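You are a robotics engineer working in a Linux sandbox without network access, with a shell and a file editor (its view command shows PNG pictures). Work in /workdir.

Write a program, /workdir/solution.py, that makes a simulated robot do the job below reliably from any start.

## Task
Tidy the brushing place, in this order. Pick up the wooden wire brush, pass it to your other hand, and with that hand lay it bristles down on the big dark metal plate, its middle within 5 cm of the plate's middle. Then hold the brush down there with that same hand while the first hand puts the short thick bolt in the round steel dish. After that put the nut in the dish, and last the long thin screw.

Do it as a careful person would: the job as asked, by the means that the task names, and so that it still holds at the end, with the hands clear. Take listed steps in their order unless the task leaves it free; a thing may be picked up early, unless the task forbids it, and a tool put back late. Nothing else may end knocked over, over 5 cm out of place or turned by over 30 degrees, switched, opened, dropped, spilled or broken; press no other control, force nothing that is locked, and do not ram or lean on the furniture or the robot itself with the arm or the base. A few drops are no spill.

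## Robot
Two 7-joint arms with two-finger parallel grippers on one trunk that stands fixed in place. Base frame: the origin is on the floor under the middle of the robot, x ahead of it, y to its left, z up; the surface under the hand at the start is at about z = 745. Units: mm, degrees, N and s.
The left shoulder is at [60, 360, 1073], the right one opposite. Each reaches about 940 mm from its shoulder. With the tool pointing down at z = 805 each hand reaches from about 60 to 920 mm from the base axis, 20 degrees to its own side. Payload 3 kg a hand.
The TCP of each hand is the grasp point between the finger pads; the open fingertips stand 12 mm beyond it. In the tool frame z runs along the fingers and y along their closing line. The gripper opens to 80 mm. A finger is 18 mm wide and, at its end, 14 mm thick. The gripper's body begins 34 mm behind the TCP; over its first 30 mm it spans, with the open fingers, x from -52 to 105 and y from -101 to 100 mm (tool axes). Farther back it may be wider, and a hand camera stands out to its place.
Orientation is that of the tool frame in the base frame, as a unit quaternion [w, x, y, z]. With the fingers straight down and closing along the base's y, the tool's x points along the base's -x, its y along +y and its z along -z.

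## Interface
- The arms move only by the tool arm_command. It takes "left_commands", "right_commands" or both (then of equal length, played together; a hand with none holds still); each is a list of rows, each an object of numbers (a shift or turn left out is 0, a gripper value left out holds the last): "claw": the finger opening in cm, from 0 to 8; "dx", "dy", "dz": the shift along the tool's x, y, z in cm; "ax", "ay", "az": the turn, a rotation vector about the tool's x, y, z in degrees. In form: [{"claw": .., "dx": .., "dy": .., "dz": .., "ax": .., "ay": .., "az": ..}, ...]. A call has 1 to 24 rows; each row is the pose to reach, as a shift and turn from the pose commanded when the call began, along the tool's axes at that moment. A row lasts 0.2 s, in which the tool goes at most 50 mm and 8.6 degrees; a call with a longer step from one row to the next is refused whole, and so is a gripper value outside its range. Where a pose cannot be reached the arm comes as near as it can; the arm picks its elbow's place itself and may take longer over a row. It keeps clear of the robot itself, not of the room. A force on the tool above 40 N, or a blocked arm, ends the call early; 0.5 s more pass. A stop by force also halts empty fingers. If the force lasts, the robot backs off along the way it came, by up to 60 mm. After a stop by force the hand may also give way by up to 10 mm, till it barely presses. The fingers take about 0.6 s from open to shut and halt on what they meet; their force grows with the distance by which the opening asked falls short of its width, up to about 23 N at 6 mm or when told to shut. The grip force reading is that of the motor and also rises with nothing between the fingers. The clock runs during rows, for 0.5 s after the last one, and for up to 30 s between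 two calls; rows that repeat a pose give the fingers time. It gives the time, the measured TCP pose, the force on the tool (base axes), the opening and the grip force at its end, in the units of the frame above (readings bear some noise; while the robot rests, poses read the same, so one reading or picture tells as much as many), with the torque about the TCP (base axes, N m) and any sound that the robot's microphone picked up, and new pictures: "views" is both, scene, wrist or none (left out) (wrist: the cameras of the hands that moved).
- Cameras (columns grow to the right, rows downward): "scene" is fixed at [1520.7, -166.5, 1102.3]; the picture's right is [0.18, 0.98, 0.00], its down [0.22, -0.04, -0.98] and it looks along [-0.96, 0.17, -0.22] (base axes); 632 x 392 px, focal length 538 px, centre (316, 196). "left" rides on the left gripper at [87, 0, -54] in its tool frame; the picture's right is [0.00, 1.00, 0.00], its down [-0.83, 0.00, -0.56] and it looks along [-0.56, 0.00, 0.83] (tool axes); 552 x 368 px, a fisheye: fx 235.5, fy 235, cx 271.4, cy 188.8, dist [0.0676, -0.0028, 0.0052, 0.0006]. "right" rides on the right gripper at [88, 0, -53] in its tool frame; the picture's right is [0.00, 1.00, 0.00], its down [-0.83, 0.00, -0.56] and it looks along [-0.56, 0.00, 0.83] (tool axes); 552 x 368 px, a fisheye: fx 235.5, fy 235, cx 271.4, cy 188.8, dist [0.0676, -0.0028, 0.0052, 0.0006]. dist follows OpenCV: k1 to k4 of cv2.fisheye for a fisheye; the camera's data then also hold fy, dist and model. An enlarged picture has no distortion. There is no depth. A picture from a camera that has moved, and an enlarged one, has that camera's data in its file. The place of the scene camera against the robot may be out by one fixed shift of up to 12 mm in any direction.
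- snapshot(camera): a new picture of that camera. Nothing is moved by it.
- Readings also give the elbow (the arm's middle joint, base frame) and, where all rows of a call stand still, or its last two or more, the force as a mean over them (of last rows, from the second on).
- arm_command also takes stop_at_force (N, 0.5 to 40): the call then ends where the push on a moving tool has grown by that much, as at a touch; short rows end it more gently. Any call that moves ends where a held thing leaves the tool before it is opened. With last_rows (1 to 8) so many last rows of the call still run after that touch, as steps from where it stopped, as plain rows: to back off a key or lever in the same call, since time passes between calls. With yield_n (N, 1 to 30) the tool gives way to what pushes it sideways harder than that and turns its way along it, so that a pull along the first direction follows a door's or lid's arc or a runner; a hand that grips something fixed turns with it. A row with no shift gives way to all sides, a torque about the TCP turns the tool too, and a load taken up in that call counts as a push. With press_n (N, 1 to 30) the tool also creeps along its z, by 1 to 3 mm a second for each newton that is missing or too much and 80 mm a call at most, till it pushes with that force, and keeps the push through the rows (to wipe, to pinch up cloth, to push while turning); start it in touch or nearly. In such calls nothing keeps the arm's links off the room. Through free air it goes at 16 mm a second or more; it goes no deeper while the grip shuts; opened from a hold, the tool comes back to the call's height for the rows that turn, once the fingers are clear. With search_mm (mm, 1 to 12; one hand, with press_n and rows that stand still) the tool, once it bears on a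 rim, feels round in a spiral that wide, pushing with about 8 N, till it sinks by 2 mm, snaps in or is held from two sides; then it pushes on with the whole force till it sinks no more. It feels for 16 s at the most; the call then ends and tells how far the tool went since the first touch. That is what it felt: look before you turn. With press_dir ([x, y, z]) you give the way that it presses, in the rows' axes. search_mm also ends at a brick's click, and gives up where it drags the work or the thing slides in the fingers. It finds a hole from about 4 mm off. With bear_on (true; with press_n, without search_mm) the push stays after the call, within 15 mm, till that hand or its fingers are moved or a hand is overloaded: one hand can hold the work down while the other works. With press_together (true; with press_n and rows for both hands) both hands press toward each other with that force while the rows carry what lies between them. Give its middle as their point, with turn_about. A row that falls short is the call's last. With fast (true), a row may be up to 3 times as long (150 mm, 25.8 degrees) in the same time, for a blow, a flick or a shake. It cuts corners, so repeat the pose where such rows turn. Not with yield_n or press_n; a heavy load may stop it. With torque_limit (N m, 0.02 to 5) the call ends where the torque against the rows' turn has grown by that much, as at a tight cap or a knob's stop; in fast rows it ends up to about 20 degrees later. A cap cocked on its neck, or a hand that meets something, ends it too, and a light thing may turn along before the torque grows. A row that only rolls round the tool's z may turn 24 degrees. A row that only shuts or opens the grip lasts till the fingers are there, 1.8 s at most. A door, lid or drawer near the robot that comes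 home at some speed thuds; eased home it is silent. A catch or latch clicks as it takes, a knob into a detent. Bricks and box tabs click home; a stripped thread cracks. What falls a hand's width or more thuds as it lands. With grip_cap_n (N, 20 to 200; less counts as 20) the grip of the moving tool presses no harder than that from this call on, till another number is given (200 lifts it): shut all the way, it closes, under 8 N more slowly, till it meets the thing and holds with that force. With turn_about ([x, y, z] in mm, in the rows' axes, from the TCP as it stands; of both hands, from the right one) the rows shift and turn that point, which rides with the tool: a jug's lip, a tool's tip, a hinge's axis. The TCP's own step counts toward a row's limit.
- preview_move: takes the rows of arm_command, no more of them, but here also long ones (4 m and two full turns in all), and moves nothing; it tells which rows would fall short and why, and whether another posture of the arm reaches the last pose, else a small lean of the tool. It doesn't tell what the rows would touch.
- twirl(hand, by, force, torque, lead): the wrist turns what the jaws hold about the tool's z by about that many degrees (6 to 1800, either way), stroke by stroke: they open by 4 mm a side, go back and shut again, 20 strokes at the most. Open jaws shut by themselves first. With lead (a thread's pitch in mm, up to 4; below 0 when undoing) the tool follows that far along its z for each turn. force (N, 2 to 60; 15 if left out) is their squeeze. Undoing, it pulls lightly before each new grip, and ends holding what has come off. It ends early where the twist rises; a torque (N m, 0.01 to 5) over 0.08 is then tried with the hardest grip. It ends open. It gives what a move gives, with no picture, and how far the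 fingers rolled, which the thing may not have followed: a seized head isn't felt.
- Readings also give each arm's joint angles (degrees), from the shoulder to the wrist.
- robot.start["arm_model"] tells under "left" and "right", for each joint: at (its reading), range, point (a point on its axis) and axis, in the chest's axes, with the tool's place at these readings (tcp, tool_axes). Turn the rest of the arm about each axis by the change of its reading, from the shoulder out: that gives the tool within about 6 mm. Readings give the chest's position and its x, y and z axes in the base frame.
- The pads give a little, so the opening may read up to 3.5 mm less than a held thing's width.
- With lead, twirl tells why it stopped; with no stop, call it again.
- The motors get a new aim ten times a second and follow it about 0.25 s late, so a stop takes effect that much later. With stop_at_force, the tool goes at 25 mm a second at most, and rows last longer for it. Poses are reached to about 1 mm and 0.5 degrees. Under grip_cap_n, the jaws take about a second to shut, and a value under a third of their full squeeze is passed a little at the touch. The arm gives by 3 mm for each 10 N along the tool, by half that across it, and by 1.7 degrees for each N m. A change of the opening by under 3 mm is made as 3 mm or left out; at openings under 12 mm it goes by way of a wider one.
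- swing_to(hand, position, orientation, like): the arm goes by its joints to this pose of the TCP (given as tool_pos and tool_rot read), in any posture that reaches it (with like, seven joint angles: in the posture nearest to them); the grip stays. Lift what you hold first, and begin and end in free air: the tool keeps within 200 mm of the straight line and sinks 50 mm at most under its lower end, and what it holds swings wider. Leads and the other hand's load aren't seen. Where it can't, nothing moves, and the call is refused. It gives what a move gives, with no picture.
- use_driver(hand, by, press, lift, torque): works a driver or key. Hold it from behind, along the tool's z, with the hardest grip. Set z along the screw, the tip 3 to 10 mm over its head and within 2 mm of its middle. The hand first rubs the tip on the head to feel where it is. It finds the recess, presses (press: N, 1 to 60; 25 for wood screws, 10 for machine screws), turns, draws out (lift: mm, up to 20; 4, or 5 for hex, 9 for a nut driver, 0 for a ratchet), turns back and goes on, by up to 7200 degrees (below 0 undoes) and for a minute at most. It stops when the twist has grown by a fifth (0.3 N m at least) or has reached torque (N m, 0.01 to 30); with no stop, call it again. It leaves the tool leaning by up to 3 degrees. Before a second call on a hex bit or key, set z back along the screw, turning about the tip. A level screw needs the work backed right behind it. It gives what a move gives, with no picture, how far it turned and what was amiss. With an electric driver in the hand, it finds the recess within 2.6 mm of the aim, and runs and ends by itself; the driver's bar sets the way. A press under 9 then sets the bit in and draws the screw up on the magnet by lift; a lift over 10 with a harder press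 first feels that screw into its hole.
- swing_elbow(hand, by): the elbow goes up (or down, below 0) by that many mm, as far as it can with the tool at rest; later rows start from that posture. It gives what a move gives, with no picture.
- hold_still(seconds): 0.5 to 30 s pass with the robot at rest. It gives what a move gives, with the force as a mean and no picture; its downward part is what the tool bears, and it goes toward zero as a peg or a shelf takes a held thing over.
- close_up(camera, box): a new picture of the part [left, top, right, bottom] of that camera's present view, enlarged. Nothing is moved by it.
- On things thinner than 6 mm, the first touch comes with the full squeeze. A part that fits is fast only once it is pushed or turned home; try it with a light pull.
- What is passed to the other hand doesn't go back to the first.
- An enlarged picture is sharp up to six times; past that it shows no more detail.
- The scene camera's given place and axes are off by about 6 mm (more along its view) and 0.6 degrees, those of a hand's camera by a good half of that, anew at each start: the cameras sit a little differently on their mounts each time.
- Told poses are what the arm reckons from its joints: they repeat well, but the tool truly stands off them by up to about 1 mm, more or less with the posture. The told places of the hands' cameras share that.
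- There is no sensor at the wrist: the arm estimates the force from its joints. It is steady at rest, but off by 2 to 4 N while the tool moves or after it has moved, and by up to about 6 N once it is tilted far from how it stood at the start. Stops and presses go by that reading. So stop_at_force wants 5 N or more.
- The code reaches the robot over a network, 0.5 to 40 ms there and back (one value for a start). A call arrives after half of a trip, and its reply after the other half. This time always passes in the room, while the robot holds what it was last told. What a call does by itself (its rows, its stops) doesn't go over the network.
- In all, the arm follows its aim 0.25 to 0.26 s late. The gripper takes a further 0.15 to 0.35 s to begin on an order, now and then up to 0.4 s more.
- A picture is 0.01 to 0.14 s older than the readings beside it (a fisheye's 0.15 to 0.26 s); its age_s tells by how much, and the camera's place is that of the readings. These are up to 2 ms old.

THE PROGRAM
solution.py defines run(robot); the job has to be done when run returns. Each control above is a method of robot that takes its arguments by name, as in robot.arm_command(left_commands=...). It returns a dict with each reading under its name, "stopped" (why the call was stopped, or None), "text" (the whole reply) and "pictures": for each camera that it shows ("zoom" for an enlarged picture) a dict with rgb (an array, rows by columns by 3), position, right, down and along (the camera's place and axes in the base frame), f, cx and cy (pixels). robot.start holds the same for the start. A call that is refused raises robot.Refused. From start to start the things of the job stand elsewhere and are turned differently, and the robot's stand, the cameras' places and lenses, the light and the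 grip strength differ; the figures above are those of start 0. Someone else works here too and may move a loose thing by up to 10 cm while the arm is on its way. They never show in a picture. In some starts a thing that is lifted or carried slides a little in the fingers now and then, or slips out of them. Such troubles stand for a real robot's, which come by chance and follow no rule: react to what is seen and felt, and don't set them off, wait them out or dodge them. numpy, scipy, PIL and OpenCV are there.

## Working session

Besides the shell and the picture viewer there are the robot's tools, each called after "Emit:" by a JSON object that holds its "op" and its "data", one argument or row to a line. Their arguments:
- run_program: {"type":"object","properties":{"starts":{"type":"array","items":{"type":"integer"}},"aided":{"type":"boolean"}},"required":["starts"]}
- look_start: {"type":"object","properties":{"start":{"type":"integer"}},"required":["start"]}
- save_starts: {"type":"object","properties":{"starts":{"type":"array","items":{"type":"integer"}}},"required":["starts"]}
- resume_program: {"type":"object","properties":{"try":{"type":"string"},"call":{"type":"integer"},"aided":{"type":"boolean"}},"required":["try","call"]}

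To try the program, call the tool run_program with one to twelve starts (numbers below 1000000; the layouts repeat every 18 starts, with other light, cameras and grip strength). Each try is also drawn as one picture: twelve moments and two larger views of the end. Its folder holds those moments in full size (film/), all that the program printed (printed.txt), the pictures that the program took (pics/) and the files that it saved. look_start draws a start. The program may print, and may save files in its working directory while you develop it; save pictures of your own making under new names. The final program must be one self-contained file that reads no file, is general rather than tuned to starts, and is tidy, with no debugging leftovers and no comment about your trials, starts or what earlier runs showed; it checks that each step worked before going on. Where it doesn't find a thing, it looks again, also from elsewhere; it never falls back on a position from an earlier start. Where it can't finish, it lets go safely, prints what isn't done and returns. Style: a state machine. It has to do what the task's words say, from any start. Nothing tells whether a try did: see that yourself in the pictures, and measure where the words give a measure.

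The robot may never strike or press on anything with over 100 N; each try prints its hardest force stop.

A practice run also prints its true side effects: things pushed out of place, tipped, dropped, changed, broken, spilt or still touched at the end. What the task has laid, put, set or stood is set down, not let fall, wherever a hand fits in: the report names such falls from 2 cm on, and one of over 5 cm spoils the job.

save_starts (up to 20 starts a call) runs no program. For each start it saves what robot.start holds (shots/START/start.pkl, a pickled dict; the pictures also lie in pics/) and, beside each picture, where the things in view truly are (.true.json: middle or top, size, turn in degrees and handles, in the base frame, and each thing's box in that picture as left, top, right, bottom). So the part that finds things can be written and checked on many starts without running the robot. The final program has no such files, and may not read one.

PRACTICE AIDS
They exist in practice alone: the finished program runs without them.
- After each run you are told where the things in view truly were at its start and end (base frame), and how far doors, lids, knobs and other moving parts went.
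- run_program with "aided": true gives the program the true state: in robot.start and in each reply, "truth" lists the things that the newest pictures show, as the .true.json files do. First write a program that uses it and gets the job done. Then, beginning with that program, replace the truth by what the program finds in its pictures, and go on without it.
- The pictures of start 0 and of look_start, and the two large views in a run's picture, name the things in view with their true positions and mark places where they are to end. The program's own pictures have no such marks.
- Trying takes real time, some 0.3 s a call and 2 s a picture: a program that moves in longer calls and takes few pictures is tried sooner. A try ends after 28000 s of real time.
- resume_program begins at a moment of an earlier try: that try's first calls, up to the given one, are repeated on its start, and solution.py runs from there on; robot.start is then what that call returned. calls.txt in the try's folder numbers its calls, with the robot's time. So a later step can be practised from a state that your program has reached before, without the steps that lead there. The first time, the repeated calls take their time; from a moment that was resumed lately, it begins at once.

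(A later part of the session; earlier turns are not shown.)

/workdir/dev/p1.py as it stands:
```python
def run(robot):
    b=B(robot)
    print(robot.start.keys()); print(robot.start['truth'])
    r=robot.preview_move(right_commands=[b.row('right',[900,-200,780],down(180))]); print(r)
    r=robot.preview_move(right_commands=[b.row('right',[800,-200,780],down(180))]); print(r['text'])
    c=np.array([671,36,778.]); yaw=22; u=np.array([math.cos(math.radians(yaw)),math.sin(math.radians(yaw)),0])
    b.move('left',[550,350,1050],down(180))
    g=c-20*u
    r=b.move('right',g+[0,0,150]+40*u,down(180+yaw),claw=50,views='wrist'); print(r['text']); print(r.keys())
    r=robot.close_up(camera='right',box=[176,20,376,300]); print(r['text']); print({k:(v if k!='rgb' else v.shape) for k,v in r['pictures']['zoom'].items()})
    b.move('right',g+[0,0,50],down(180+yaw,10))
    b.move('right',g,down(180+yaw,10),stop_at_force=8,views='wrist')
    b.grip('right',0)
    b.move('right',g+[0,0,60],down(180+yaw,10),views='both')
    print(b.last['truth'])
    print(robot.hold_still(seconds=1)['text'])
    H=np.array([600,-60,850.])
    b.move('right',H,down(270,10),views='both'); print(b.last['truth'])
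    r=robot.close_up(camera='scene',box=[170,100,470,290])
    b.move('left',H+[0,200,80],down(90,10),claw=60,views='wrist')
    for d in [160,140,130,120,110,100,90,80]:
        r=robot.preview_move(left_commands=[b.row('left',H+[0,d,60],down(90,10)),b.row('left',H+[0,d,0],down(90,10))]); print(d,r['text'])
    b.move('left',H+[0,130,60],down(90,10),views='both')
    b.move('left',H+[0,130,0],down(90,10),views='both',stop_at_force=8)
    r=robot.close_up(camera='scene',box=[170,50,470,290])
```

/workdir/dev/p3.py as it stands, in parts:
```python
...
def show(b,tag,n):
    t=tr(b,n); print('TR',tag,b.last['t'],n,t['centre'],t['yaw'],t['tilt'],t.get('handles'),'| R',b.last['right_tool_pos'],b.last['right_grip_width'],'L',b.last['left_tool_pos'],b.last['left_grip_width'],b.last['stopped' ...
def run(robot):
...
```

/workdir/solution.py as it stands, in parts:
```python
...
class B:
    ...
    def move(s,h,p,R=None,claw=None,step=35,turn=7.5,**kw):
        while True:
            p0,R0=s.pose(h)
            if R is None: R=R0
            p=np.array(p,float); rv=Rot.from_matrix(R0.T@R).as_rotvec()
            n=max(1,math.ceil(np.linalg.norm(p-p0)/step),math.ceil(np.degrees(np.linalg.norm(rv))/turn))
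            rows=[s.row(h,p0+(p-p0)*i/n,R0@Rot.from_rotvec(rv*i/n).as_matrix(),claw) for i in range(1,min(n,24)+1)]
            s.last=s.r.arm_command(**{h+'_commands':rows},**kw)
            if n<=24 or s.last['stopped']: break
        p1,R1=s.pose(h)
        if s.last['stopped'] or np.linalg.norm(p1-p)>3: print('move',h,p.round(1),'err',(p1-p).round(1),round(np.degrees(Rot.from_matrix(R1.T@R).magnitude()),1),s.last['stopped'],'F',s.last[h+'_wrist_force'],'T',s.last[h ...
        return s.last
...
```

```bash
mkdir -p /workdir/src; cd /workdir; cat > src/a_head.py <<'E'
"""Tidy the brushing place with two arms.

The right hand picks up the wire brush and passes it to the left, which lays it
on the plate and holds it down while the right puts the bolt in the dish; the
nut and the screw follow. Everything is found with the hand cameras, looked at
again just before it is touched, and checked afterwards.

Lengths are in mm, angles in degrees and places in the base frame.
"""
import collections
import itertools
import math

import cv2
import numpy as np
from scipy import ndimage, optimize
from scipy.spatial.transform import Rotation

# ---------------------------------------------------------------- the things

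BENCH_Z = 745.0

PLATE_HALF = np.array([220.0, 145.0])
PLATE_Z = BENCH_Z + 16

DISH_RADIUS, DISH_FLOOR_RADIUS = 75.0, 60.0
DISH_RIM_Z, DISH_FLOOR_Z = BENCH_Z + 42, BENCH_Z + 14

# The brush's frame lies in the middle of its wood: x towards the head, z away
# from the bristles. Its outline is a list of (x, half width).
BRUSH_OUTLINE = np.array([(-126, 11.6), (-60, 10.1), (-18, 9.3), (-9, 10.0), (0, 12.2),
                          (9, 14.3), (17, 15.0), (117, 15.0)])
BRUSH_LENGTH, WOOD_HALF_THICKNESS = 270.0, 7.0
BRISTLES = ((8.0, 124.0), (-11.0, 11.0), (-33.0, -7.0))
ROLL_ON_SIDE = 83.0
# Only the head's flat sides keep the brush level, so both hands grip there.
GRIP_NECK, GRIP_TIP, GRIP_HANDLE, PRESS_POINT = 11.0, 101.0, -112.0, 60.0

Kind = collections.namedtuple("Kind", "name length thickness seen_lengths dish_side")
BOLT = Kind("bolt", 45.0, 8.0, (33, 60), 1)
NUT = Kind("nut", 15.0, 14.0, (9, 27), -1)
SCREW = Kind("screw", 75.0, 5.0, (62, 92), 0)
PARTS = (BOLT, NUT, SCREW)

# ----------------------------------------------------------------- the robot

SHOULDERS = {"left": np.array([60.0, 360.0, 1073.0]), "right": np.array([60.0, -360.0, 1073.0])}
WRIST_BEHIND_TCP, WRIST_OFFSET, ARM_SPAN = 207.0, 88.0, 708.0
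# Heading of the tool's x against the arm's bearing with the last joint at mid range.
MID_HEADING = {"left": 135.0, "right": 225.0}
CAMERA_IN_TOOL, CAMERA_TILT = np.array([87.0, 0.0, -52.5]), 34.0
FULL_OPENING = 80.0
# Outline of a black finger pad, fully open, as the hand's camera sees it.
PAD_OUTLINE = np.array([(9, -49.7, 10), (9, -38.6, 10.1), (3, -40, 10.1), (3, -37.5, 8.3),
                        (-3, -38.5, 6.3), (-3, -39.4, 2.1), (-9, -41.1, 1.6), (-9, -41.4, -3),
                        (-9, -48.8, -3.3), (9, -48.8, -4)])
TOUCH_N, HOLD_N = 7.0, 12.0

UP = np.array([0.0, 0.0, 1.0])


class Trouble(Exception):
    """A step did not work; the job lets go, looks again and retries."""


class Stuck(Exception):
    """The job cannot be finished."""

E
cat > src/b_geom.py <<'E'

# ------------------------------------------------------------------ geometry

def along(heading):
    return np.array([math.cos(math.radians(heading)), math.sin(math.radians(heading)), 0.0])


def heading_of(vector):
    return math.degrees(math.atan2(vector[1], vector[0]))


def wrapped(angle):
    return (angle + 180.0) % 360.0 - 180.0


def at_height(point, z):
    return np.array([point[0], point[1], z], dtype=float)


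def level_distance(a, b):
    return math.hypot(a[0] - b[0], a[1] - b[1])


def normalized(vectors):
    return vectors / (np.linalg.norm(vectors, axis=-1, keepdims=True) + 1e-9)


def axes(yaw, pitch=0.0, roll=0.0):
    """Axes whose x has this yaw, dips by the pitch, and about which they are rolled."""
    return Rotation.from_euler("ZYX", [yaw, pitch, roll], degrees=True).as_matrix()


def tool_axes(heading, lean=0.0, roll=0.0):
    """A tool that points down, its camera towards the heading and leaning that way."""
    return axes(heading, 0.0, 180.0 + roll) @ axes(0.0, -lean)


class Pose:
    """A frame: origin p and axes R."""

    def __init__(self, p, R):
        self.p, self.R = np.array(p, dtype=float), R

    def __matmul__(self, other):
        return Pose(self.place(other.p), self.R @ other.R)

    def inverse(self):
        return Pose(-self.R.T @ self.p, self.R.T)

    def place(self, points):
        return np.asarray(points, dtype=float) @ self.R.T + self.p

    def shifted(self, shift):
        return Pose(self.p + shift, self.R)

    def raised_to(self, z):
        return Pose(at_height(self.p, z), self.R)

    def backed(self, distance):
        return self.shifted(-distance * self.R[:, 2])

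    def angle_to(self, other):
        return math.degrees(Rotation.from_matrix(self.R.T @ other.R).magnitude())

    @property
    def angles(self):
        return Rotation.from_matrix(self.R).as_euler("ZYX", degrees=True)

    @property
    def heading(self):
        return heading_of(self.R[:, 0])


def box_points(ranges, counts):
    lines = [np.linspace(low, high, count) for (low, high), count in zip(ranges, counts)]
    return np.stack(np.meshgrid(*lines), axis=-1).reshape(-1, 3)


def finger_points(opening):
    """Points on the finger at the tool's +y."""
    inner = opening / 2
    return np.array([(x, inner + depth * (14 + 0.45 * max(0, -4 - z)), z)
                     for x in (-9, 0, 9) for depth in (0, 0.5, 1) for z in np.linspace(12, -34, 8)])


def hand_points(opening):
    """Points on the fingers, body and camera of a hand, in its tool frame."""
    finger = finger_points(opening)
    return np.vstack([finger, finger * [1, -1, 1],
                      box_points(((-18, 18), (-100, 100), (-34, -34)), (3, 21, 1)),
                      box_points(((-30, 30), (-100, 100), (-64, -64)), (2, 11, 1)),
                      box_points(((-52, -30), (-16, 16), (-52, -52)), (3, 3, 1)),
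                      box_points(((70, 105), (-18, 18), (-44, -44)), (4, 3, 1))])


def brush_points():
    """Points on the wood and the bristles, in the brush's frame."""
    thick = WOOD_HALF_THICKNESS
    wood = [(x, side * np.interp(x, *BRUSH_OUTLINE.T), z) for x in np.linspace(-132, 126, 14)
            for side in (-1, 1) for z in (-thick, thick)]
    return np.vstack([wood, box_points(BRISTLES, (8, 2, 2))])

E
cat > src/c_arm.py <<'E'

# -------------------------------------------------------------------- motion

class Link:
    """The robot and its newest readings."""

    def __init__(self, robot):
        self.robot, self.readings = robot, robot.start

    def call(self, control, **arguments):
        try:
            reply = getattr(self.robot, control)(**arguments)
        except self.robot.Refused as refusal:
            raise Trouble(f"{control} was refused: {refusal}") from refusal
        if "left_tool_pos" in reply:
            self.readings = reply
        return reply


class Arm:
    """One arm with its gripper."""

    def __init__(self, link, side):
        self.link, self.side, self.shoulder = link, side, SHOULDERS[side]

    @property
    def pose(self):
        w, x, y, z = self.link.readings[f"{self.side}_tool_rot"]
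        return Pose(self.link.readings[f"{self.side}_tool_pos"],
                    Rotation.from_quat([x, y, z, w]).as_matrix())

    @property
    def opening(self):
        return self.link.readings[f"{self.side}_grip_width"]

    @property
    def upward_force(self):
        return self.link.readings[f"{self.side}_wrist_force"][2]

    @property
    def holding(self):
        return self.opening > 2 and self.link.readings[f"{self.side}_grasp_force"] > 8

    def bearing(self, point):
        return heading_of(point - self.shoulder)

    def twist(self, pose):
        """The tool's turn about the vertical, counted as the last joint has to go."""
        _, _, z, w = Rotation.from_matrix(pose.R @ tool_axes(0).T).as_quat()
        middle = self.bearing(pose.p) + MID_HEADING[self.side]
        return middle + wrapped(2 * math.degrees(math.atan2(z, w)) - middle)

    def spans(self, pose, spare=0.0):
        """Whether the arm is long enough for this pose and the last joint turns so far."""
        wrist = pose.backed(WRIST_BEHIND_TCP).p - self.shoulder
        ahead = wrist @ pose.R[:, 2]
        aside = np.linalg.norm(wrist - ahead * pose.R[:, 2]) - WRIST_OFFSET
        turn = self.twist(pose) - self.bearing(pose.p) - MID_HEADING[self.side]
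        return math.hypot(ahead, aside) < ARM_SPAN - spare and abs(turn) < 150

    def reaches(self, *goals):
        """Whether the robot itself finds the way through these poses."""
        path = self.path(goals, step=60.0, turn=20.0)
        keep = np.linspace(len(path) - 1, 0, min(len(path), 24)).round().astype(int)[::-1]
        rows = self.rows([path[index] for index in keep])
        reply = self.link.call("preview_move", **{f"{self.side}_commands": rows})
        return "fall short" not in reply["text"]

    def path(self, goals, step, turn):
        """Poses that lead through the goals in straight lines, in steps of at most this size."""
        def numbers(pose):
            twist = self.twist(pose)
            tilt = Rotation.from_matrix(axes(-twist) @ pose.R @ tool_axes(0).T)
            return np.r_[pose.p, twist, tilt.as_rotvec(degrees=True)]

        poses = []
        for start, end in itertools.pairwise(map(numbers, [self.pose, *goals])):
            change = end - start
            count = max(np.linalg.norm(change[:3]) / step, np.linalg.norm(change[3:]) / turn, 1)
            for now in np.linspace(start, end, math.ceil(count) + 1)[1:]:
                tilt = Rotation.from_rotvec(now[4:], degrees=True).as_matrix()
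                poses.append(Pose(now[:3], axes(now[3]) @ tilt @ tool_axes(0)))
        return poses

    def rows(self, poses, opening=None):
        origin, rows = self.pose.inverse(), []
        for pose in poses:
            seen = origin @ pose
            values = np.r_[seen.p / 10, Rotation.from_matrix(seen.R).as_rotvec(degrees=True)]
            rows.append(dict(zip(("dx", "dy", "dz", "ax", "ay", "az"), values.tolist())))
            if opening is not None:
                rows[-1]["claw"] = float(opening) / 10
        return rows

    def command(self, rows, **options):
        return self.link.call("arm_command", **{f"{self.side}_commands": rows}, **options)

    def follow(self, poses, opening=None, **options):
        """Go through the poses; gives the reason if the robot stopped on the way."""
        for first in range(0, len(poses), 20):
            stopped = self.command(self.rows(poses[first:first + 20], opening), **options)["stopped"]
            if stopped:
                return stopped
        return None

    def move(self, *goals, step=40.0, turn=7.0, opening=None, **options):
        """Go through the goals, which have to be reached without touching anything."""
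        stopped = self.follow(self.path(goals, step, turn), opening, **options)
        if stopped:
            raise Trouble(stopped.split(";")[0])
        if np.linalg.norm(self.pose.p - goals[-1].p) > 8 or self.pose.angle_to(goals[-1]) > 4:
            raise Trouble(f"the {self.side} arm fell short")

    def carry(self, *goals):
        self.move(*goals, step=25.0, turn=6.0)
        if not self.holding:
            raise Trouble(f"the {self.side} hand lost its load")

    def touch(self, contact, early, late):
        """Go to where a touch is expected, creeping from that much before to that much after it.

        Gives how far the tool stopped above the expected place, or None without a touch.
        """
        way = normalized(contact.p - self.pose.p)
        creep = [contact.shifted(way * past) for past in np.arange(-early, late + 1, 1.3)]
        stopped = self.follow(self.path(creep[:1], 5.0, 2.0) + creep[1:], stop_at_force=TOUCH_N)
        return self.pose.p[2] - contact.p[2] if stopped and "force" in stopped else None

    def set_opening(self, opening):
        self.command([{"claw": float(min(opening, FULL_OPENING)) / 10}] * 3)

E
cat > dev/twist.py <<'E'
_LOG=open('log.txt','w')
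def log(*a): _LOG.write(' '.join(str(x) for x in a)+'\n'); _LOG.flush()
def thing(link,name):
    for t in link.readings['truth']:
        if t['name']==name: return t
def true_brush(link):
    t=thing(link,'wire brush'); c=np.array(t['centre']); u=along(t['yaw']); h=np.array(t['handles'][0])-c; h-=u*(h@u)
    v=np.cross(UP,u); roll=-np.sign(h@v)*t['tilt'] if t['tilt']>3 else 0
    R=axes(t['yaw'],0,roll); return Pose(c+13*R[:,2],R)
def twist(arm,brush,floor,sign,hd,amount=73):
    yaw,_,roll=brush.angles
    grip=Pose(brush.place([GRIP_HANDLE,0,0]),tool_axes(hd)); grip.p[2]=max(grip.p[2],floor+14)
    hold=brush.inverse()@grip; B=brush_points(); H=hand_points(20); tip=brush.place([120,0,0]); side=np.cross(UP,along(yaw))
    path=[]; n=12
    for k in range(1,n+1):
        r=roll+sign*amount*k/n; tip=tip-side*sign*math.radians(amount/n)*24
        for pitch in np.arange(min(5,2*k),30,0.5):
            b=Pose(tip,axes(yaw,pitch,r))@Pose([-120,0,0],np.eye(3)); b=b.shifted(UP*(floor-b.place(B)[:,2].min()))
            if (b@hold).place(H)[:,2].min()>floor+6 : break
        path.append(b@hold)
    log('pitch',pitch,'tcp',path[-1].p.round())
    pad=path[-1].place([0,40*np.sign(-path[-1].R[2,1]),0]); loc=path[-1].inverse().place(pad); H=hand_points(80)
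    back=[]
    for k in range(1,7):
        R=Rotation.from_rotvec(-sign*along(yaw)*math.radians(6*k)).as_matrix()@path[-1].R
        q=Pose(pad-R@loc,R); back.append(q.shifted(UP*(floor+5-q.place(H)[:,2].min())))
    log('reach',arm.reaches(grip.backed(50),grip,*path,*back))
    arm.move(grip.backed(80),opening=40); arm.move(grip,stop_at_force=8); arm.set_opening(0); log('w',arm.opening)
    arm.move(*path,step=12,turn=4); log('rolled',thing(arm.link,'wire brush'),arm.opening,arm.link.readings[arm.side+'_joint angles'])
    arm.link.call('snapshot',camera='scene')
    arm.command([{'claw':w} for w in np.linspace(2.4,8,8).tolist()]); log('opened',thing(arm.link,'wire brush'))
    arm.link.call('snapshot',camera='scene')
    arm.move(*back,step=6,turn=3); log('back',thing(arm.link,'wire brush'))
    arm.link.call('snapshot',camera='scene')
    out=arm.pose.shifted(-55*along(yaw)); arm.move(out,step=15); arm.move(out.shifted(100*UP),Pose(out.p+150*UP,tool_axes(hd))); log('done',thing(arm.link,'wire brush'))
def look(arm,target,dist):
    b=arm.bearing(target); cam=target+dist*(UP*math.cos(.35)-along(b)*math.sin(.35)); R=tool_axes(b+180,-6)
    arm.move(Pose(cam-R@CAMERA_IN_TOOL,R),opening=80); r=arm.link.call('snapshot',camera=arm.side)
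    z=arm.link.call('close_up',camera=arm.side,box=[156,40,386,280])
    KEEP.append((r['pictures'][arm.side],z['pictures']['zoom'],(arm.pose.p,arm.pose.R),thing(arm.link,'wire brush')))
    import pickle; pickle.dump(KEEP,open('keep.pkl','wb'))
KEEP=[]
def run(robot):
    link=Link(robot); L,R=Arm(link,'left'),Arm(link,'right')
    L.move(Pose([450,520,1000],tool_axes(180)))
    for sign in [1,-1,-1,1,1,1,1,1]:
        b=true_brush(link); look(R,b.p,320); b=true_brush(link); yaw=b.heading; hd=yaw if abs(yaw)>90 else yaw+180
        log('== from',b.angles.round(),b.p.round(),'sign',sign)
        try: twist(R,b,BENCH_Z,sign,hd)
        except Trouble as e: log('TROUBLE',e,link.readings['right_joint angles']); R.set_opening(80); R.move(R.pose.shifted(120*UP))
E
cat src/a_head.py src/b_geom.py src/c_arm.py dev/twist.py > solution.py; python3 --version
```

```text
Python 3.13.15
```

Emit:
{"op": "run_program", "data": {
  "starts": [5],
  "aided": true
}}

```text
start 5: the program ran to its end; ended at 186 s after 119 calls; force stops 0; side effects: none; picture: runs/010_start5/film.png
truly, at the start (base frame, mm): wire brush middle [737.0, 35.0, 765.0], turned 5.0 degrees; cast plate middle [566.0, 348.0, 753.0], turned 98.0 degrees; short bolt middle [622.0, -120.0, 750.0], turned -90.0 degrees; steel parts dish middle [809.0, -319.0, 766.0], turned 45.0 degrees; steel nut middle [570.0, -130.0, 748.0], turned -179.0 degrees; 75 mm screw middle [538.0, -180.0, 749.0], turned -90.0 degrees
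truly, at the end (base frame, mm): wire brush middle [660.0, -69.0, 763.0], turned -20.0 degrees; cast plate middle [566.0, 348.0, 753.0], turned 98.0 degrees; short bolt middle [622.0, -120.0, 750.0], turned -90.0 degrees; steel parts dish middle [809.0, -319.0, 766.0], turned 45.0 degrees; steel nut middle [570.0, -130.0, 748.0], turned -179.0 degrees; 75 mm screw middle [538.0, -180.0, 749.0], turned -90.0 degrees
```

```bash
cd /workdir && cat src/a_head.py src/b_geom.py src/c_arm.py
```

```text
"""Tidy the brushing place with two arms.

The right hand picks up the wire brush and passes it to the left, which lays it
on the plate and holds it down while the right puts the bolt in the dish; the
nut and the screw follow. Everything is found with the hand cameras, looked at
again just before it is touched, and checked afterwards.

Lengths are in mm, angles in degrees and places in the base frame.
"""
import collections
import itertools
import math

import cv2
import numpy as np
from scipy import ndimage, optimize
from scipy.spatial.transform import Rotation

# ---------------------------------------------------------------- the things

BENCH_Z = 745.0

PLATE_HALF = np.array([220.0, 145.0])
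PLATE_Z = BENCH_Z + 16

DISH_RADIUS, DISH_FLOOR_RADIUS = 75.0, 60.0
DISH_RIM_Z, DISH_FLOOR_Z = BENCH_Z + 42, BENCH_Z + 14

# The brush's frame lies in the middle of its wood: x towards the head, z away
# from the bristles. Its outline is a list of (x, half width).
BRUSH_OUTLINE = np.array([(-126, 11.6), (-60, 10.1), (-18, 9.3), (-9, 10.0), (0, 12.2),
                          (9, 14.3), (17, 15.0), (117, 15.0)])
BRUSH_LENGTH, WOOD_HALF_THICKNESS = 270.0, 7.0
BRISTLES = ((8.0, 124.0), (-11.0, 11.0), (-33.0, -7.0))
ROLL_ON_SIDE = 83.0
# Only the head's flat sides keep the brush level, so both hands grip there.
GRIP_NECK, GRIP_TIP, GRIP_HANDLE, PRESS_POINT = 11.0, 101.0, -112.0, 60.0

Kind = collections.namedtuple("Kind", "name length thickness seen_lengths dish_side")
BOLT = Kind("bolt", 45.0, 8.0, (33, 60), 1)
NUT = Kind("nut", 15.0, 14.0, (9, 27), -1)
SCREW = Kind("screw", 75.0, 5.0, (62, 92), 0)
PARTS = (BOLT, NUT, SCREW)

# ----------------------------------------------------------------- the robot

SHOULDERS = {"left": np.array([60.0, 360.0, 1073.0]), "right": np.array([60.0, -360.0, 1073.0])}
WRIST_BEHIND_TCP, WRIST_OFFSET, ARM_SPAN = 207.0, 88.0, 708.0
# Heading of the tool's x against the arm's bearing with the last joint at mid range.
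MID_HEADING = {"left": 135.0, "right": 225.0}
CAMERA_IN_TOOL, CAMERA_TILT = np.array([87.0, 0.0, -52.5]), 34.0
FULL_OPENING = 80.0
# Outline of a black finger pad, fully open, as the hand's camera sees it.
PAD_OUTLINE = np.array([(9, -49.7, 10), (9, -38.6, 10.1), (3, -40, 10.1), (3, -37.5, 8.3),
                        (-3, -38.5, 6.3), (-3, -39.4, 2.1), (-9, -41.1, 1.6), (-9, -41.4, -3),
                        (-9, -48.8, -3.3), (9, -48.8, -4)])
TOUCH_N, HOLD_N = 7.0, 12.0

UP = np.array([0.0, 0.0, 1.0])


class Trouble(Exception):
    """A step did not work; the job lets go, looks again and retries."""


class Stuck(Exception):
    """The job cannot be finished."""


# ------------------------------------------------------------------ geometry

def along(heading):
    return np.array([math.cos(math.radians(heading)), math.sin(math.radians(heading)), 0.0])


def heading_of(vector):
    return math.degrees(math.atan2(vector[1], vector[0]))


def wrapped(angle):
    return (angle + 180.0) % 360.0 - 180.0


def at_height(point, z):
    return np.array([point[0], point[1], z], dtype=float)


def level_distance(a, b):
    return math.hypot(a[0] - b[0], a[1] - b[1])


def normalized(vectors):
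    return vectors / (np.linalg.norm(vectors, axis=-1, keepdims=True) + 1e-9)


def axes(yaw, pitch=0.0, roll=0.0):
    """Axes whose x has this yaw, dips by the pitch, and about which they are rolled."""
    return Rotation.from_euler("ZYX", [yaw, pitch, roll], degrees=True).as_matrix()


def tool_axes(heading, lean=0.0, roll=0.0):
    """A tool that points down, its camera towards the heading and leaning that way."""
    return axes(heading, 0.0, 180.0 + roll) @ axes(0.0, -lean)


class Pose:
    """A frame: origin p and axes R."""

    def __init__(self, p, R):
        self.p, self.R = np.array(p, dtype=float), R

    def __matmul__(self, other):
        return Pose(self.place(other.p), self.R @ other.R)

    def inverse(self):
        return Pose(-self.R.T @ self.p, self.R.T)

    def place(self, points):
        return np.asarray(points, dtype=float) @ self.R.T + self.p

    def shifted(self, shift):
        return Pose(self.p + shift, self.R)

    def raised_to(self, z):
        return Pose(at_height(self.p, z), self.R)

    def backed(self, distance):
        return self.shifted(-distance * self.R[:, 2])

    def angle_to(self, other):
        return math.degrees(Rotation.from_matrix(self.R.T @ other.R).magnitude())

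    @property
    def angles(self):
        return Rotation.from_matrix(self.R).as_euler("ZYX", degrees=True)

    @property
    def heading(self):
        return heading_of(self.R[:, 0])


def box_points(ranges, counts):
    lines = [np.linspace(low, high, count) for (low, high), count in zip(ranges, counts)]
    return np.stack(np.meshgrid(*lines), axis=-1).reshape(-1, 3)


def finger_points(opening):
    """Points on the finger at the tool's +y."""
    inner = opening / 2
    return np.array([(x, inner + depth * (14 + 0.45 * max(0, -4 - z)), z)
                     for x in (-9, 0, 9) for depth in (0, 0.5, 1) for z in np.linspace(12, -34, 8)])


def hand_points(opening):
    """Points on the fingers, body and camera of a hand, in its tool frame."""
    finger = finger_points(opening)
    return np.vstack([finger, finger * [1, -1, 1],
                      box_points(((-18, 18), (-100, 100), (-34, -34)), (3, 21, 1)),
                      box_points(((-30, 30), (-100, 100), (-64, -64)), (2, 11, 1)),
                      box_points(((-52, -30), (-16, 16), (-52, -52)), (3, 3, 1)),
                      box_points(((70, 105), (-18, 18), (-44, -44)), (4, 3, 1))])


def brush_points():
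    """Points on the wood and the bristles, in the brush's frame."""
    thick = WOOD_HALF_THICKNESS
    wood = [(x, side * np.interp(x, *BRUSH_OUTLINE.T), z) for x in np.linspace(-132, 126, 14)
            for side in (-1, 1) for z in (-thick, thick)]
    return np.vstack([wood, box_points(BRISTLES, (8, 2, 2))])


# -------------------------------------------------------------------- motion

class Link:
    """The robot and its newest readings."""

    def __init__(self, robot):
        self.robot, self.readings = robot, robot.start

    def call(self, control, **arguments):
        try:
            reply = getattr(self.robot, control)(**arguments)
        except self.robot.Refused as refusal:
            raise Trouble(f"{control} was refused: {refusal}") from refusal
        if "left_tool_pos" in reply:
            self.readings = reply
        return reply


class Arm:
    """One arm with its gripper."""

    def __init__(self, link, side):
        self.link, self.side, self.shoulder = link, side, SHOULDERS[side]

    @property
    def pose(self):
        w, x, y, z = self.link.readings[f"{self.side}_tool_rot"]
        return Pose(self.link.readings[f"{self.side}_tool_pos"],
                    Rotation.from_quat([x, y, z, w]).as_matrix())

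    @property
    def opening(self):
        return self.link.readings[f"{self.side}_grip_width"]

    @property
    def upward_force(self):
        return self.link.readings[f"{self.side}_wrist_force"][2]

    @property
    def holding(self):
        return self.opening > 2 and self.link.readings[f"{self.side}_grasp_force"] > 8

    def bearing(self, point):
        return heading_of(point - self.shoulder)

    def twist(self, pose):
        """The tool's turn about the vertical, counted as the last joint has to go."""
        _, _, z, w = Rotation.from_matrix(pose.R @ tool_axes(0).T).as_quat()
        middle = self.bearing(pose.p) + MID_HEADING[self.side]
        return middle + wrapped(2 * math.degrees(math.atan2(z, w)) - middle)

    def spans(self, pose, spare=0.0):
        """Whether the arm is long enough for this pose and the last joint turns so far."""
        wrist = pose.backed(WRIST_BEHIND_TCP).p - self.shoulder
        ahead = wrist @ pose.R[:, 2]
        aside = np.linalg.norm(wrist - ahead * pose.R[:, 2]) - WRIST_OFFSET
        turn = self.twist(pose) - self.bearing(pose.p) - MID_HEADING[self.side]
        return math.hypot(ahead, aside) < ARM_SPAN - spare and abs(turn) < 150

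    def reaches(self, *goals):
        """Whether the robot itself finds the way through these poses."""
        path = self.path(goals, step=60.0, turn=20.0)
        keep = np.linspace(len(path) - 1, 0, min(len(path), 24)).round().astype(int)[::-1]
        rows = self.rows([path[index] for index in keep])
        reply = self.link.call("preview_move", **{f"{self.side}_commands": rows})
        return "fall short" not in reply["text"]

    def path(self, goals, step, turn):
        """Poses that lead through the goals in straight lines, in steps of at most this size."""
        def numbers(pose):
            twist = self.twist(pose)
            tilt = Rotation.from_matrix(axes(-twist) @ pose.R @ tool_axes(0).T)
            return np.r_[pose.p, twist, tilt.as_rotvec(degrees=True)]

        poses = []
        for start, end in itertools.pairwise(map(numbers, [self.pose, *goals])):
            change = end - start
            count = max(np.linalg.norm(change[:3]) / step, np.linalg.norm(change[3:]) / turn, 1)
            for now in np.linspace(start, end, math.ceil(count) + 1)[1:]:
                tilt = Rotation.from_rotvec(now[4:], degrees=True).as_matrix()
                poses.append(Pose(now[:3], axes(now[3]) @ tilt @ tool_axes(0)))
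        return poses

    def rows(self, poses, opening=None):
        origin, rows = self.pose.inverse(), []
        for pose in poses:
            seen = origin @ pose
            values = np.r_[seen.p / 10, Rotation.from_matrix(seen.R).as_rotvec(degrees=True)]
            rows.append(dict(zip(("dx", "dy", "dz", "ax", "ay", "az"), values.tolist())))
            if opening is not None:
                rows[-1]["claw"] = float(opening) / 10
        return rows

    def command(self, rows, **options):
        return self.link.call("arm_command", **{f"{self.side}_commands": rows}, **options)

    def follow(self, poses, opening=None, **options):
        """Go through the poses; gives the reason if the robot stopped on the way."""
        for first in range(0, len(poses), 20):
            stopped = self.command(self.rows(poses[first:first + 20], opening), **options)["stopped"]
            if stopped:
                return stopped
        return None

    def move(self, *goals, step=40.0, turn=7.0, opening=None, **options):
        """Go through the goals, which have to be reached without touching anything."""
        stopped = self.follow(self.path(goals, step, turn), opening, **options)
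        if stopped:
            raise Trouble(stopped.split(";")[0])
        if np.linalg.norm(self.pose.p - goals[-1].p) > 8 or self.pose.angle_to(goals[-1]) > 4:
            raise Trouble(f"the {self.side} arm fell short")

    def carry(self, *goals):
        self.move(*goals, step=25.0, turn=6.0)
        if not self.holding:
            raise Trouble(f"the {self.side} hand lost its load")

    def touch(self, contact, early, late):
        """Go to where a touch is expected, creeping from that much before to that much after it.

        Gives how far the tool stopped above the expected place, or None without a touch.
        """
        way = normalized(contact.p - self.pose.p)
        creep = [contact.shifted(way * past) for past in np.arange(-early, late + 1, 1.3)]
        stopped = self.follow(self.path(creep[:1], 5.0, 2.0) + creep[1:], stop_at_force=TOUCH_N)
        return self.pose.p[2] - contact.p[2] if stopped and "force" in stopped else None

    def set_opening(self, opening):
        self.command([{"claw": float(min(opening, FULL_OPENING)) / 10}] * 3)
```

```bash
cd /workdir && cat dev/twist.py && cat runs/010_start5/log.txt && ls runs/010_start5 runs/010_start5/pics
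```

```text
_LOG=open('log.txt','w')
def log(*a): _LOG.write(' '.join(str(x) for x in a)+'\n'); _LOG.flush()
def thing(link,name):
    for t in link.readings['truth']:
        if t['name']==name: return t
def true_brush(link):
    t=thing(link,'wire brush'); c=np.array(t['centre']); u=along(t['yaw']); h=np.array(t['handles'][0])-c; h-=u*(h@u)
    v=np.cross(UP,u); roll=-np.sign(h@v)*t['tilt'] if t['tilt']>3 else 0
    R=axes(t['yaw'],0,roll); return Pose(c+13*R[:,2],R)
def twist(arm,brush,floor,sign,hd,amount=73):
    yaw,_,roll=brush.angles
    grip=Pose(brush.place([GRIP_HANDLE,0,0]),tool_axes(hd)); grip.p[2]=max(grip.p[2],floor+14)
    hold=brush.inverse()@grip; B=brush_points(); H=hand_points(20); tip=brush.place([120,0,0]); side=np.cross(UP,along(yaw))
    path=[]; n=12
    for k in range(1,n+1):
        r=roll+sign*amount*k/n; tip=tip-side*sign*math.radians(amount/n)*24
        for pitch in np.arange(min(5,2*k),30,0.5):
            b=Pose(tip,axes(yaw,pitch,r))@Pose([-120,0,0],np.eye(3)); b=b.shifted(UP*(floor-b.place(B)[:,2].min()))
            if (b@hold).place(H)[:,2].min()>floor+6 : break
        path.append(b@hold)
    log('pitch',pitch,'tcp',path[-1].p.round())
    pad=path[-1].place([0,40*np.sign(-path[-1].R[2,1]),0]); loc=path[-1].inverse().place(pad); H=hand_points(80)
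    back=[]
    for k in range(1,7):
        R=Rotation.from_rotvec(-sign*along(yaw)*math.radians(6*k)).as_matrix()@path[-1].R
        q=Pose(pad-R@loc,R); back.append(q.shifted(UP*(floor+5-q.place(H)[:,2].min())))
    log('reach',arm.reaches(grip.backed(50),grip,*path,*back))
    arm.move(grip.backed(80),opening=40); arm.move(grip,stop_at_force=8); arm.set_opening(0); log('w',arm.opening)
    arm.move(*path,step=12,turn=4); log('rolled',thing(arm.link,'wire brush'),arm.opening,arm.link.readings[arm.side+'_joint angles'])
    arm.link.call('snapshot',camera='scene')
    arm.command([{'claw':w} for w in np.linspace(2.4,8,8).tolist()]); log('opened',thing(arm.link,'wire brush'))
    arm.link.call('snapshot',camera='scene')
    arm.move(*back,step=6,turn=3); log('back',thing(arm.link,'wire brush'))
    arm.link.call('snapshot',camera='scene')
    out=arm.pose.shifted(-55*along(yaw)); arm.move(out,step=15); arm.move(out.shifted(100*UP),Pose(out.p+150*UP,tool_axes(hd))); log('done',thing(arm.link,'wire brush'))
def look(arm,target,dist):
    b=arm.bearing(target); cam=target+dist*(UP*math.cos(.35)-along(b)*math.sin(.35)); R=tool_axes(b+180,-6)
    arm.move(Pose(cam-R@CAMERA_IN_TOOL,R),opening=80); r=arm.link.call('snapshot',camera=arm.side)
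    z=arm.link.call('close_up',camera=arm.side,box=[156,40,386,280])
    KEEP.append((r['pictures'][arm.side],z['pictures']['zoom'],(arm.pose.p,arm.pose.R),thing(arm.link,'wire brush')))
    import pickle; pickle.dump(KEEP,open('keep.pkl','wb'))
KEEP=[]
def run(robot):
    link=Link(robot); L,R=Arm(link,'left'),Arm(link,'right')
    L.move(Pose([450,520,1000],tool_axes(180)))
    for sign in [1,-1,-1,1,1,1,1,1]:
        b=true_brush(link); look(R,b.p,320); b=true_brush(link); yaw=b.heading; hd=yaw if abs(yaw)>90 else yaw+180
        log('== from',b.angles.round(),b.p.round(),'sign',sign)
        try: twist(R,b,BENCH_Z,sign,hd)
        except Trouble as e: log('TROUBLE',e,link.readings['right_joint angles']); R.set_opening(80); R.move(R.pose.shifted(120*UP))
== from [5. 0. 0.] [737.  35. 778.] sign 1
pitch 18.5 tcp [640.  -4. 839.]
reach True
w 22.4
rolled {'name': 'wire brush', 'centre': [745.0, 16.0, 801.0], 'size': [266.0, 30.0, 40.0], 'yaw': 4.0, 'tilt': 73, 'foot_top_z': [742.0, 861.0], 'handles': [[675.0, -2.0, 828.0]]} 22.4 [-27.7, 69.4, 56.4, 99.4, 34.1, 40.8, -15.1]
opened {'name': 'wire brush', 'centre': [741.0, 10.0, 787.0], 'size': [266.0, 30.0, 40.0], 'yaw': 5.0, 'tilt': 90, 'foot_top_z': [742.0, 833.0], 'handles': [[669.0, -9.0, 805.0]]}
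back {'name': 'wire brush', 'centre': [739.0, 27.0, 759.0], 'size': [266.0, 30.0, 40.0], 'yaw': 0.0, 'tilt': 83, 'foot_top_z': [742.0, 777.0], 'handles': [[663.0, 14.0, 761.0]]}
done {'name': 'wire brush', 'centre': [739.0, 27.0, 759.0], 'size': [266.0, 30.0, 40.0], 'yaw': 0.0, 'tilt': 83, 'foot_top_z': [742.0, 777.0], 'handles': [[663.0, 14.0, 761.0]]}
== from [ 0.  0. 83.] [739.  14. 761.] sign -1
pitch 15.0 tcp [635.  45. 839.]
reach False
w 13.7
TROUBLE arm_command was refused: row 1 steps farther than a row can; nothing moved [43.2, 82.5, 1.3, 24.9, -29.5, 106.7, 41.6]
== from [-2.  0. 83.] [739.  21. 761.] sign -1
pitch 15.0 tcp [636.  55. 839.]
reach False
w 13.5
TROUBLE arm_command was refused: row 1 steps farther than a row can; nothing moved [44.8, 81.2, -6.7, 27.1, -18.5, 103.6, 43.1]
== from [-3.  0. 83.] [730.  33. 761.] sign 1
pitch 20.0 tcp [631.   8. 838.]
reach True
w 13.7
rolled {'name': 'wire brush', 'centre': [741.0, 4.0, 808.0], 'size': [266.0, 30.0, 40.0], 'yaw': -4.0, 'tilt': 152, 'foot_top_z': [736.0, 880.0], 'handles': [[665.0, 5.0, 825.0]]} 13.5 [-27.5, 67.1, 57.4, 104.8, 48.5, 31.8, -22.6]
opened {'name': 'wire brush', 'centre': [733.0, -1.0, 793.0], 'size': [266.0, 30.0, 40.0], 'yaw': -2.0, 'tilt': 162, 'foot_top_z': [737.0, 848.0], 'handles': [[656.0, -1.0, 800.0]]}
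back {'name': 'wire brush', 'centre': [735.0, 8.0, 763.0], 'size': [266.0, 30.0, 40.0], 'yaw': -7.0, 'tilt': 178, 'foot_top_z': [740.0, 786.0], 'handles': [[659.0, 17.0, 751.0]]}
done {'name': 'wire brush', 'centre': [735.0, 8.0, 763.0], 'size': [266.0, 30.0, 40.0], 'yaw': -7.0, 'tilt': 178, 'foot_top_z': [740.0, 786.0], 'handles': [[659.0, 17.0, 751.0]]}
== from [ -7.   0. 178.] [735.   8. 750.] sign 1
pitch 18.5 tcp [632. -19. 839.]
reach True
w 22.4
rolled {'name': 'wire brush', 'centre': [737.0, -33.0, 804.0], 'size': [266.0, 30.0, 40.0], 'yaw': -5.0, 'tilt': 106, 'foot_top_z': [741.0, 867.0], 'handles': [[665.0, -15.0, 825.0]]} 22.4 [-40.7, 82.1, 68.0, 112.2, 18.3, 18.7, -6.2]
opened {'name': 'wire brush', 'centre': [731.0, -40.0, 786.0], 'size': [266.0, 30.0, 40.0], 'yaw': -4.0, 'tilt': 90, 'foot_top_z': [742.0, 831.0], 'handles': [[658.0, -22.0, 803.0]]}
back {'name': 'wire brush', 'centre': [731.0, -33.0, 759.0], 'size': [266.0, 30.0, 40.0], 'yaw': -14.0, 'tilt': 83, 'foot_top_z': [742.0, 777.0], 'handles': [[660.0, -3.0, 761.0]]}
done {'name': 'wire brush', 'centre': [731.0, -33.0, 759.0], 'size': [266.0, 30.0, 40.0], 'yaw': -14.0, 'tilt': 83, 'foot_top_z': [742.0, 777.0], 'handles': [[660.0, -3.0, 761.0]]}
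== from [-14.   0. -83.] [734. -20. 761.] sign 1
pitch 15.0 tcp [626. -25. 839.]
reach True
w 13.5
rolled {'name': 'wire brush', 'centre': [727.0, -53.0, 803.0], 'size': [266.0, 30.0, 40.0], 'yaw': -13.0, 'tilt': 21, 'foot_top_z': [751.0, 855.0], 'handles': [[659.0, -33.0, 832.0]]} 13.5 [-46.3, 92.7, 69.4, 118.8, -11.8, 5.2, 12.9]
opened {'name': 'wire brush', 'centre': [721.0, -58.0, 783.0], 'size': [266.0, 30.0, 40.0], 'yaw': -14.0, 'tilt': 8, 'foot_top_z': [745.0, 820.0], 'handles': [[650.0, -40.0, 806.0]]}
back {'name': 'wire brush', 'centre': [726.0, -58.0, 766.0], 'size': [266.0, 30.0, 40.0], 'yaw': -15.0, 'tilt': 1, 'foot_top_z': [745.0, 788.0], 'handles': [[653.0, -38.0, 780.0]]}
done {'name': 'wire brush', 'centre': [673.0, -31.0, 765.0], 'size': [266.0, 30.0, 40.0], 'yaw': -22.0, 'tilt': 0, 'foot_top_z': [745.0, 785.0], 'handles': [[603.0, -2.0, 778.0]]}
== from [-22.   0.   0.] [673. -31. 778.] sign 1
pitch 18.5 tcp [569. -22. 839.]
reach True
w 22.4
rolled {'name': 'wire brush', 'centre': [671.0, -52.0, 801.0], 'size': [266.0, 30.0, 40.0], 'yaw': -23.0, 'tilt': 74, 'foot_top_z': [742.0, 861.0], 'handles': [[601.0, -35.0, 828.0]]} 22.4 [-47.0, 91.8, 61.2, 128.1, -42.2, -12.4, 45.0]
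opened {'name': 'wire brush', 'centre': [665.0, -55.0, 787.0], 'size': [266.0, 30.0, 40.0], 'yaw': -22.0, 'tilt': 90, 'foot_top_z': [742.0, 832.0], 'handles': [[592.0, -39.0, 804.0]]}
back {'name': 'wire brush', 'centre': [670.0, -45.0, 759.0], 'size': [266.0, 30.0, 40.0], 'yaw': -25.0, 'tilt': 83, 'foot_top_z': [742.0, 777.0], 'handles': [[595.0, -25.0, 761.0]]}
done {'name': 'wire brush', 'centre': [670.0, -45.0, 759.0], 'size': [266.0, 30.0, 40.0], 'yaw': -25.0, 'tilt': 83, 'foot_top_z': [742.0, 777.0], 'handles': [[595.0, -25.0, 761.0]]}
== from [-25.   0.  83.] [665. -57. 761.] sign 1
pitch 20.0 tcp [563. -43. 838.]
reach True
w 13.5
rolled {'name': 'wire brush', 'centre': [664.0, -86.0, 808.0], 'size': [266.0, 30.0, 40.0], 'yaw': -26.0, 'tilt': 152, 'foot_top_z': [737.0, 879.0], 'handles': [[594.0, -56.0, 824.0]]} 13.5 [-47.5, 88.5, 56.8, 127.5, -58.8, -16.4, 63.7]
opened {'name': 'wire brush', 'centre': [656.0, -86.0, 792.0], 'size': [266.0, 30.0, 40.0], 'yaw': -24.0, 'tilt': 158, 'foot_top_z': [737.0, 847.0], 'handles': [[585.0, -58.0, 799.0]]}
back {'name': 'wire brush', 'centre': [660.0, -69.0, 763.0], 'size': [266.0, 30.0, 40.0], 'yaw': -20.0, 'tilt': 178, 'foot_top_z': [740.0, 786.0], 'handles': [[589.0, -42.0, 751.0]]}
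done {'name': 'wire brush', 'centre': [660.0, -69.0, 763.0], 'size': [266.0, 30.0, 40.0], 'yaw': -20.0, 'tilt': 178, 'foot_top_z': [740.0, 786.0], 'handles': [[589.0, -42.0, 751.0]]}
runs/010_start5:
calls.txt
film
film.png
keep.pkl
log.txt
pics
printed.txt
solution.py

runs/010_start5/pics:
000_left.json
000_left.png
000_right.json
000_right.png
000_scene.json
000_scene.png
004_right.json
004_right.png
005_zoom.json
005_zoom.png
014_scene.json
014_scene.png
016_scene.json
016_scene.png
018_scene.json
018_scene.png
023_right.json
023_right.png
024_zoom.json
024_zoom.png
036_right.json
036_right.png
038_zoom.json
038_zoom.png
050_right.json
050_right.png
051_zoom.json
051_zoom.png
061_scene.json
061_scene.png
063_scene.json
063_scene.png
065_scene.json
065_scene.png
070_right.json
070_right.png
071_zoom.json
071_zoom.png
080_scene.json
080_scene.png
082_scene.json
082_scene.png
084_scene.json
084_scene.png
088_right.json
088_right.png
089_zoom.json
089_zoom.png
098_scene.json
098_scene.png
100_scene.json
100_scene.png
102_scene.json
102_scene.png
106_right.json
106_right.png
107_zoom.json
107_zoom.png
116_scene.json
116_scene.png
118_scene.json
118_scene.png
120_scene.json
120_scene.png
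124_right.json
124_right.png
125_zoom.json
125_zoom.png
133_scene.json
133_scene.png
135_scene.json
135_scene.png
137_scene.json
137_scene.png
```

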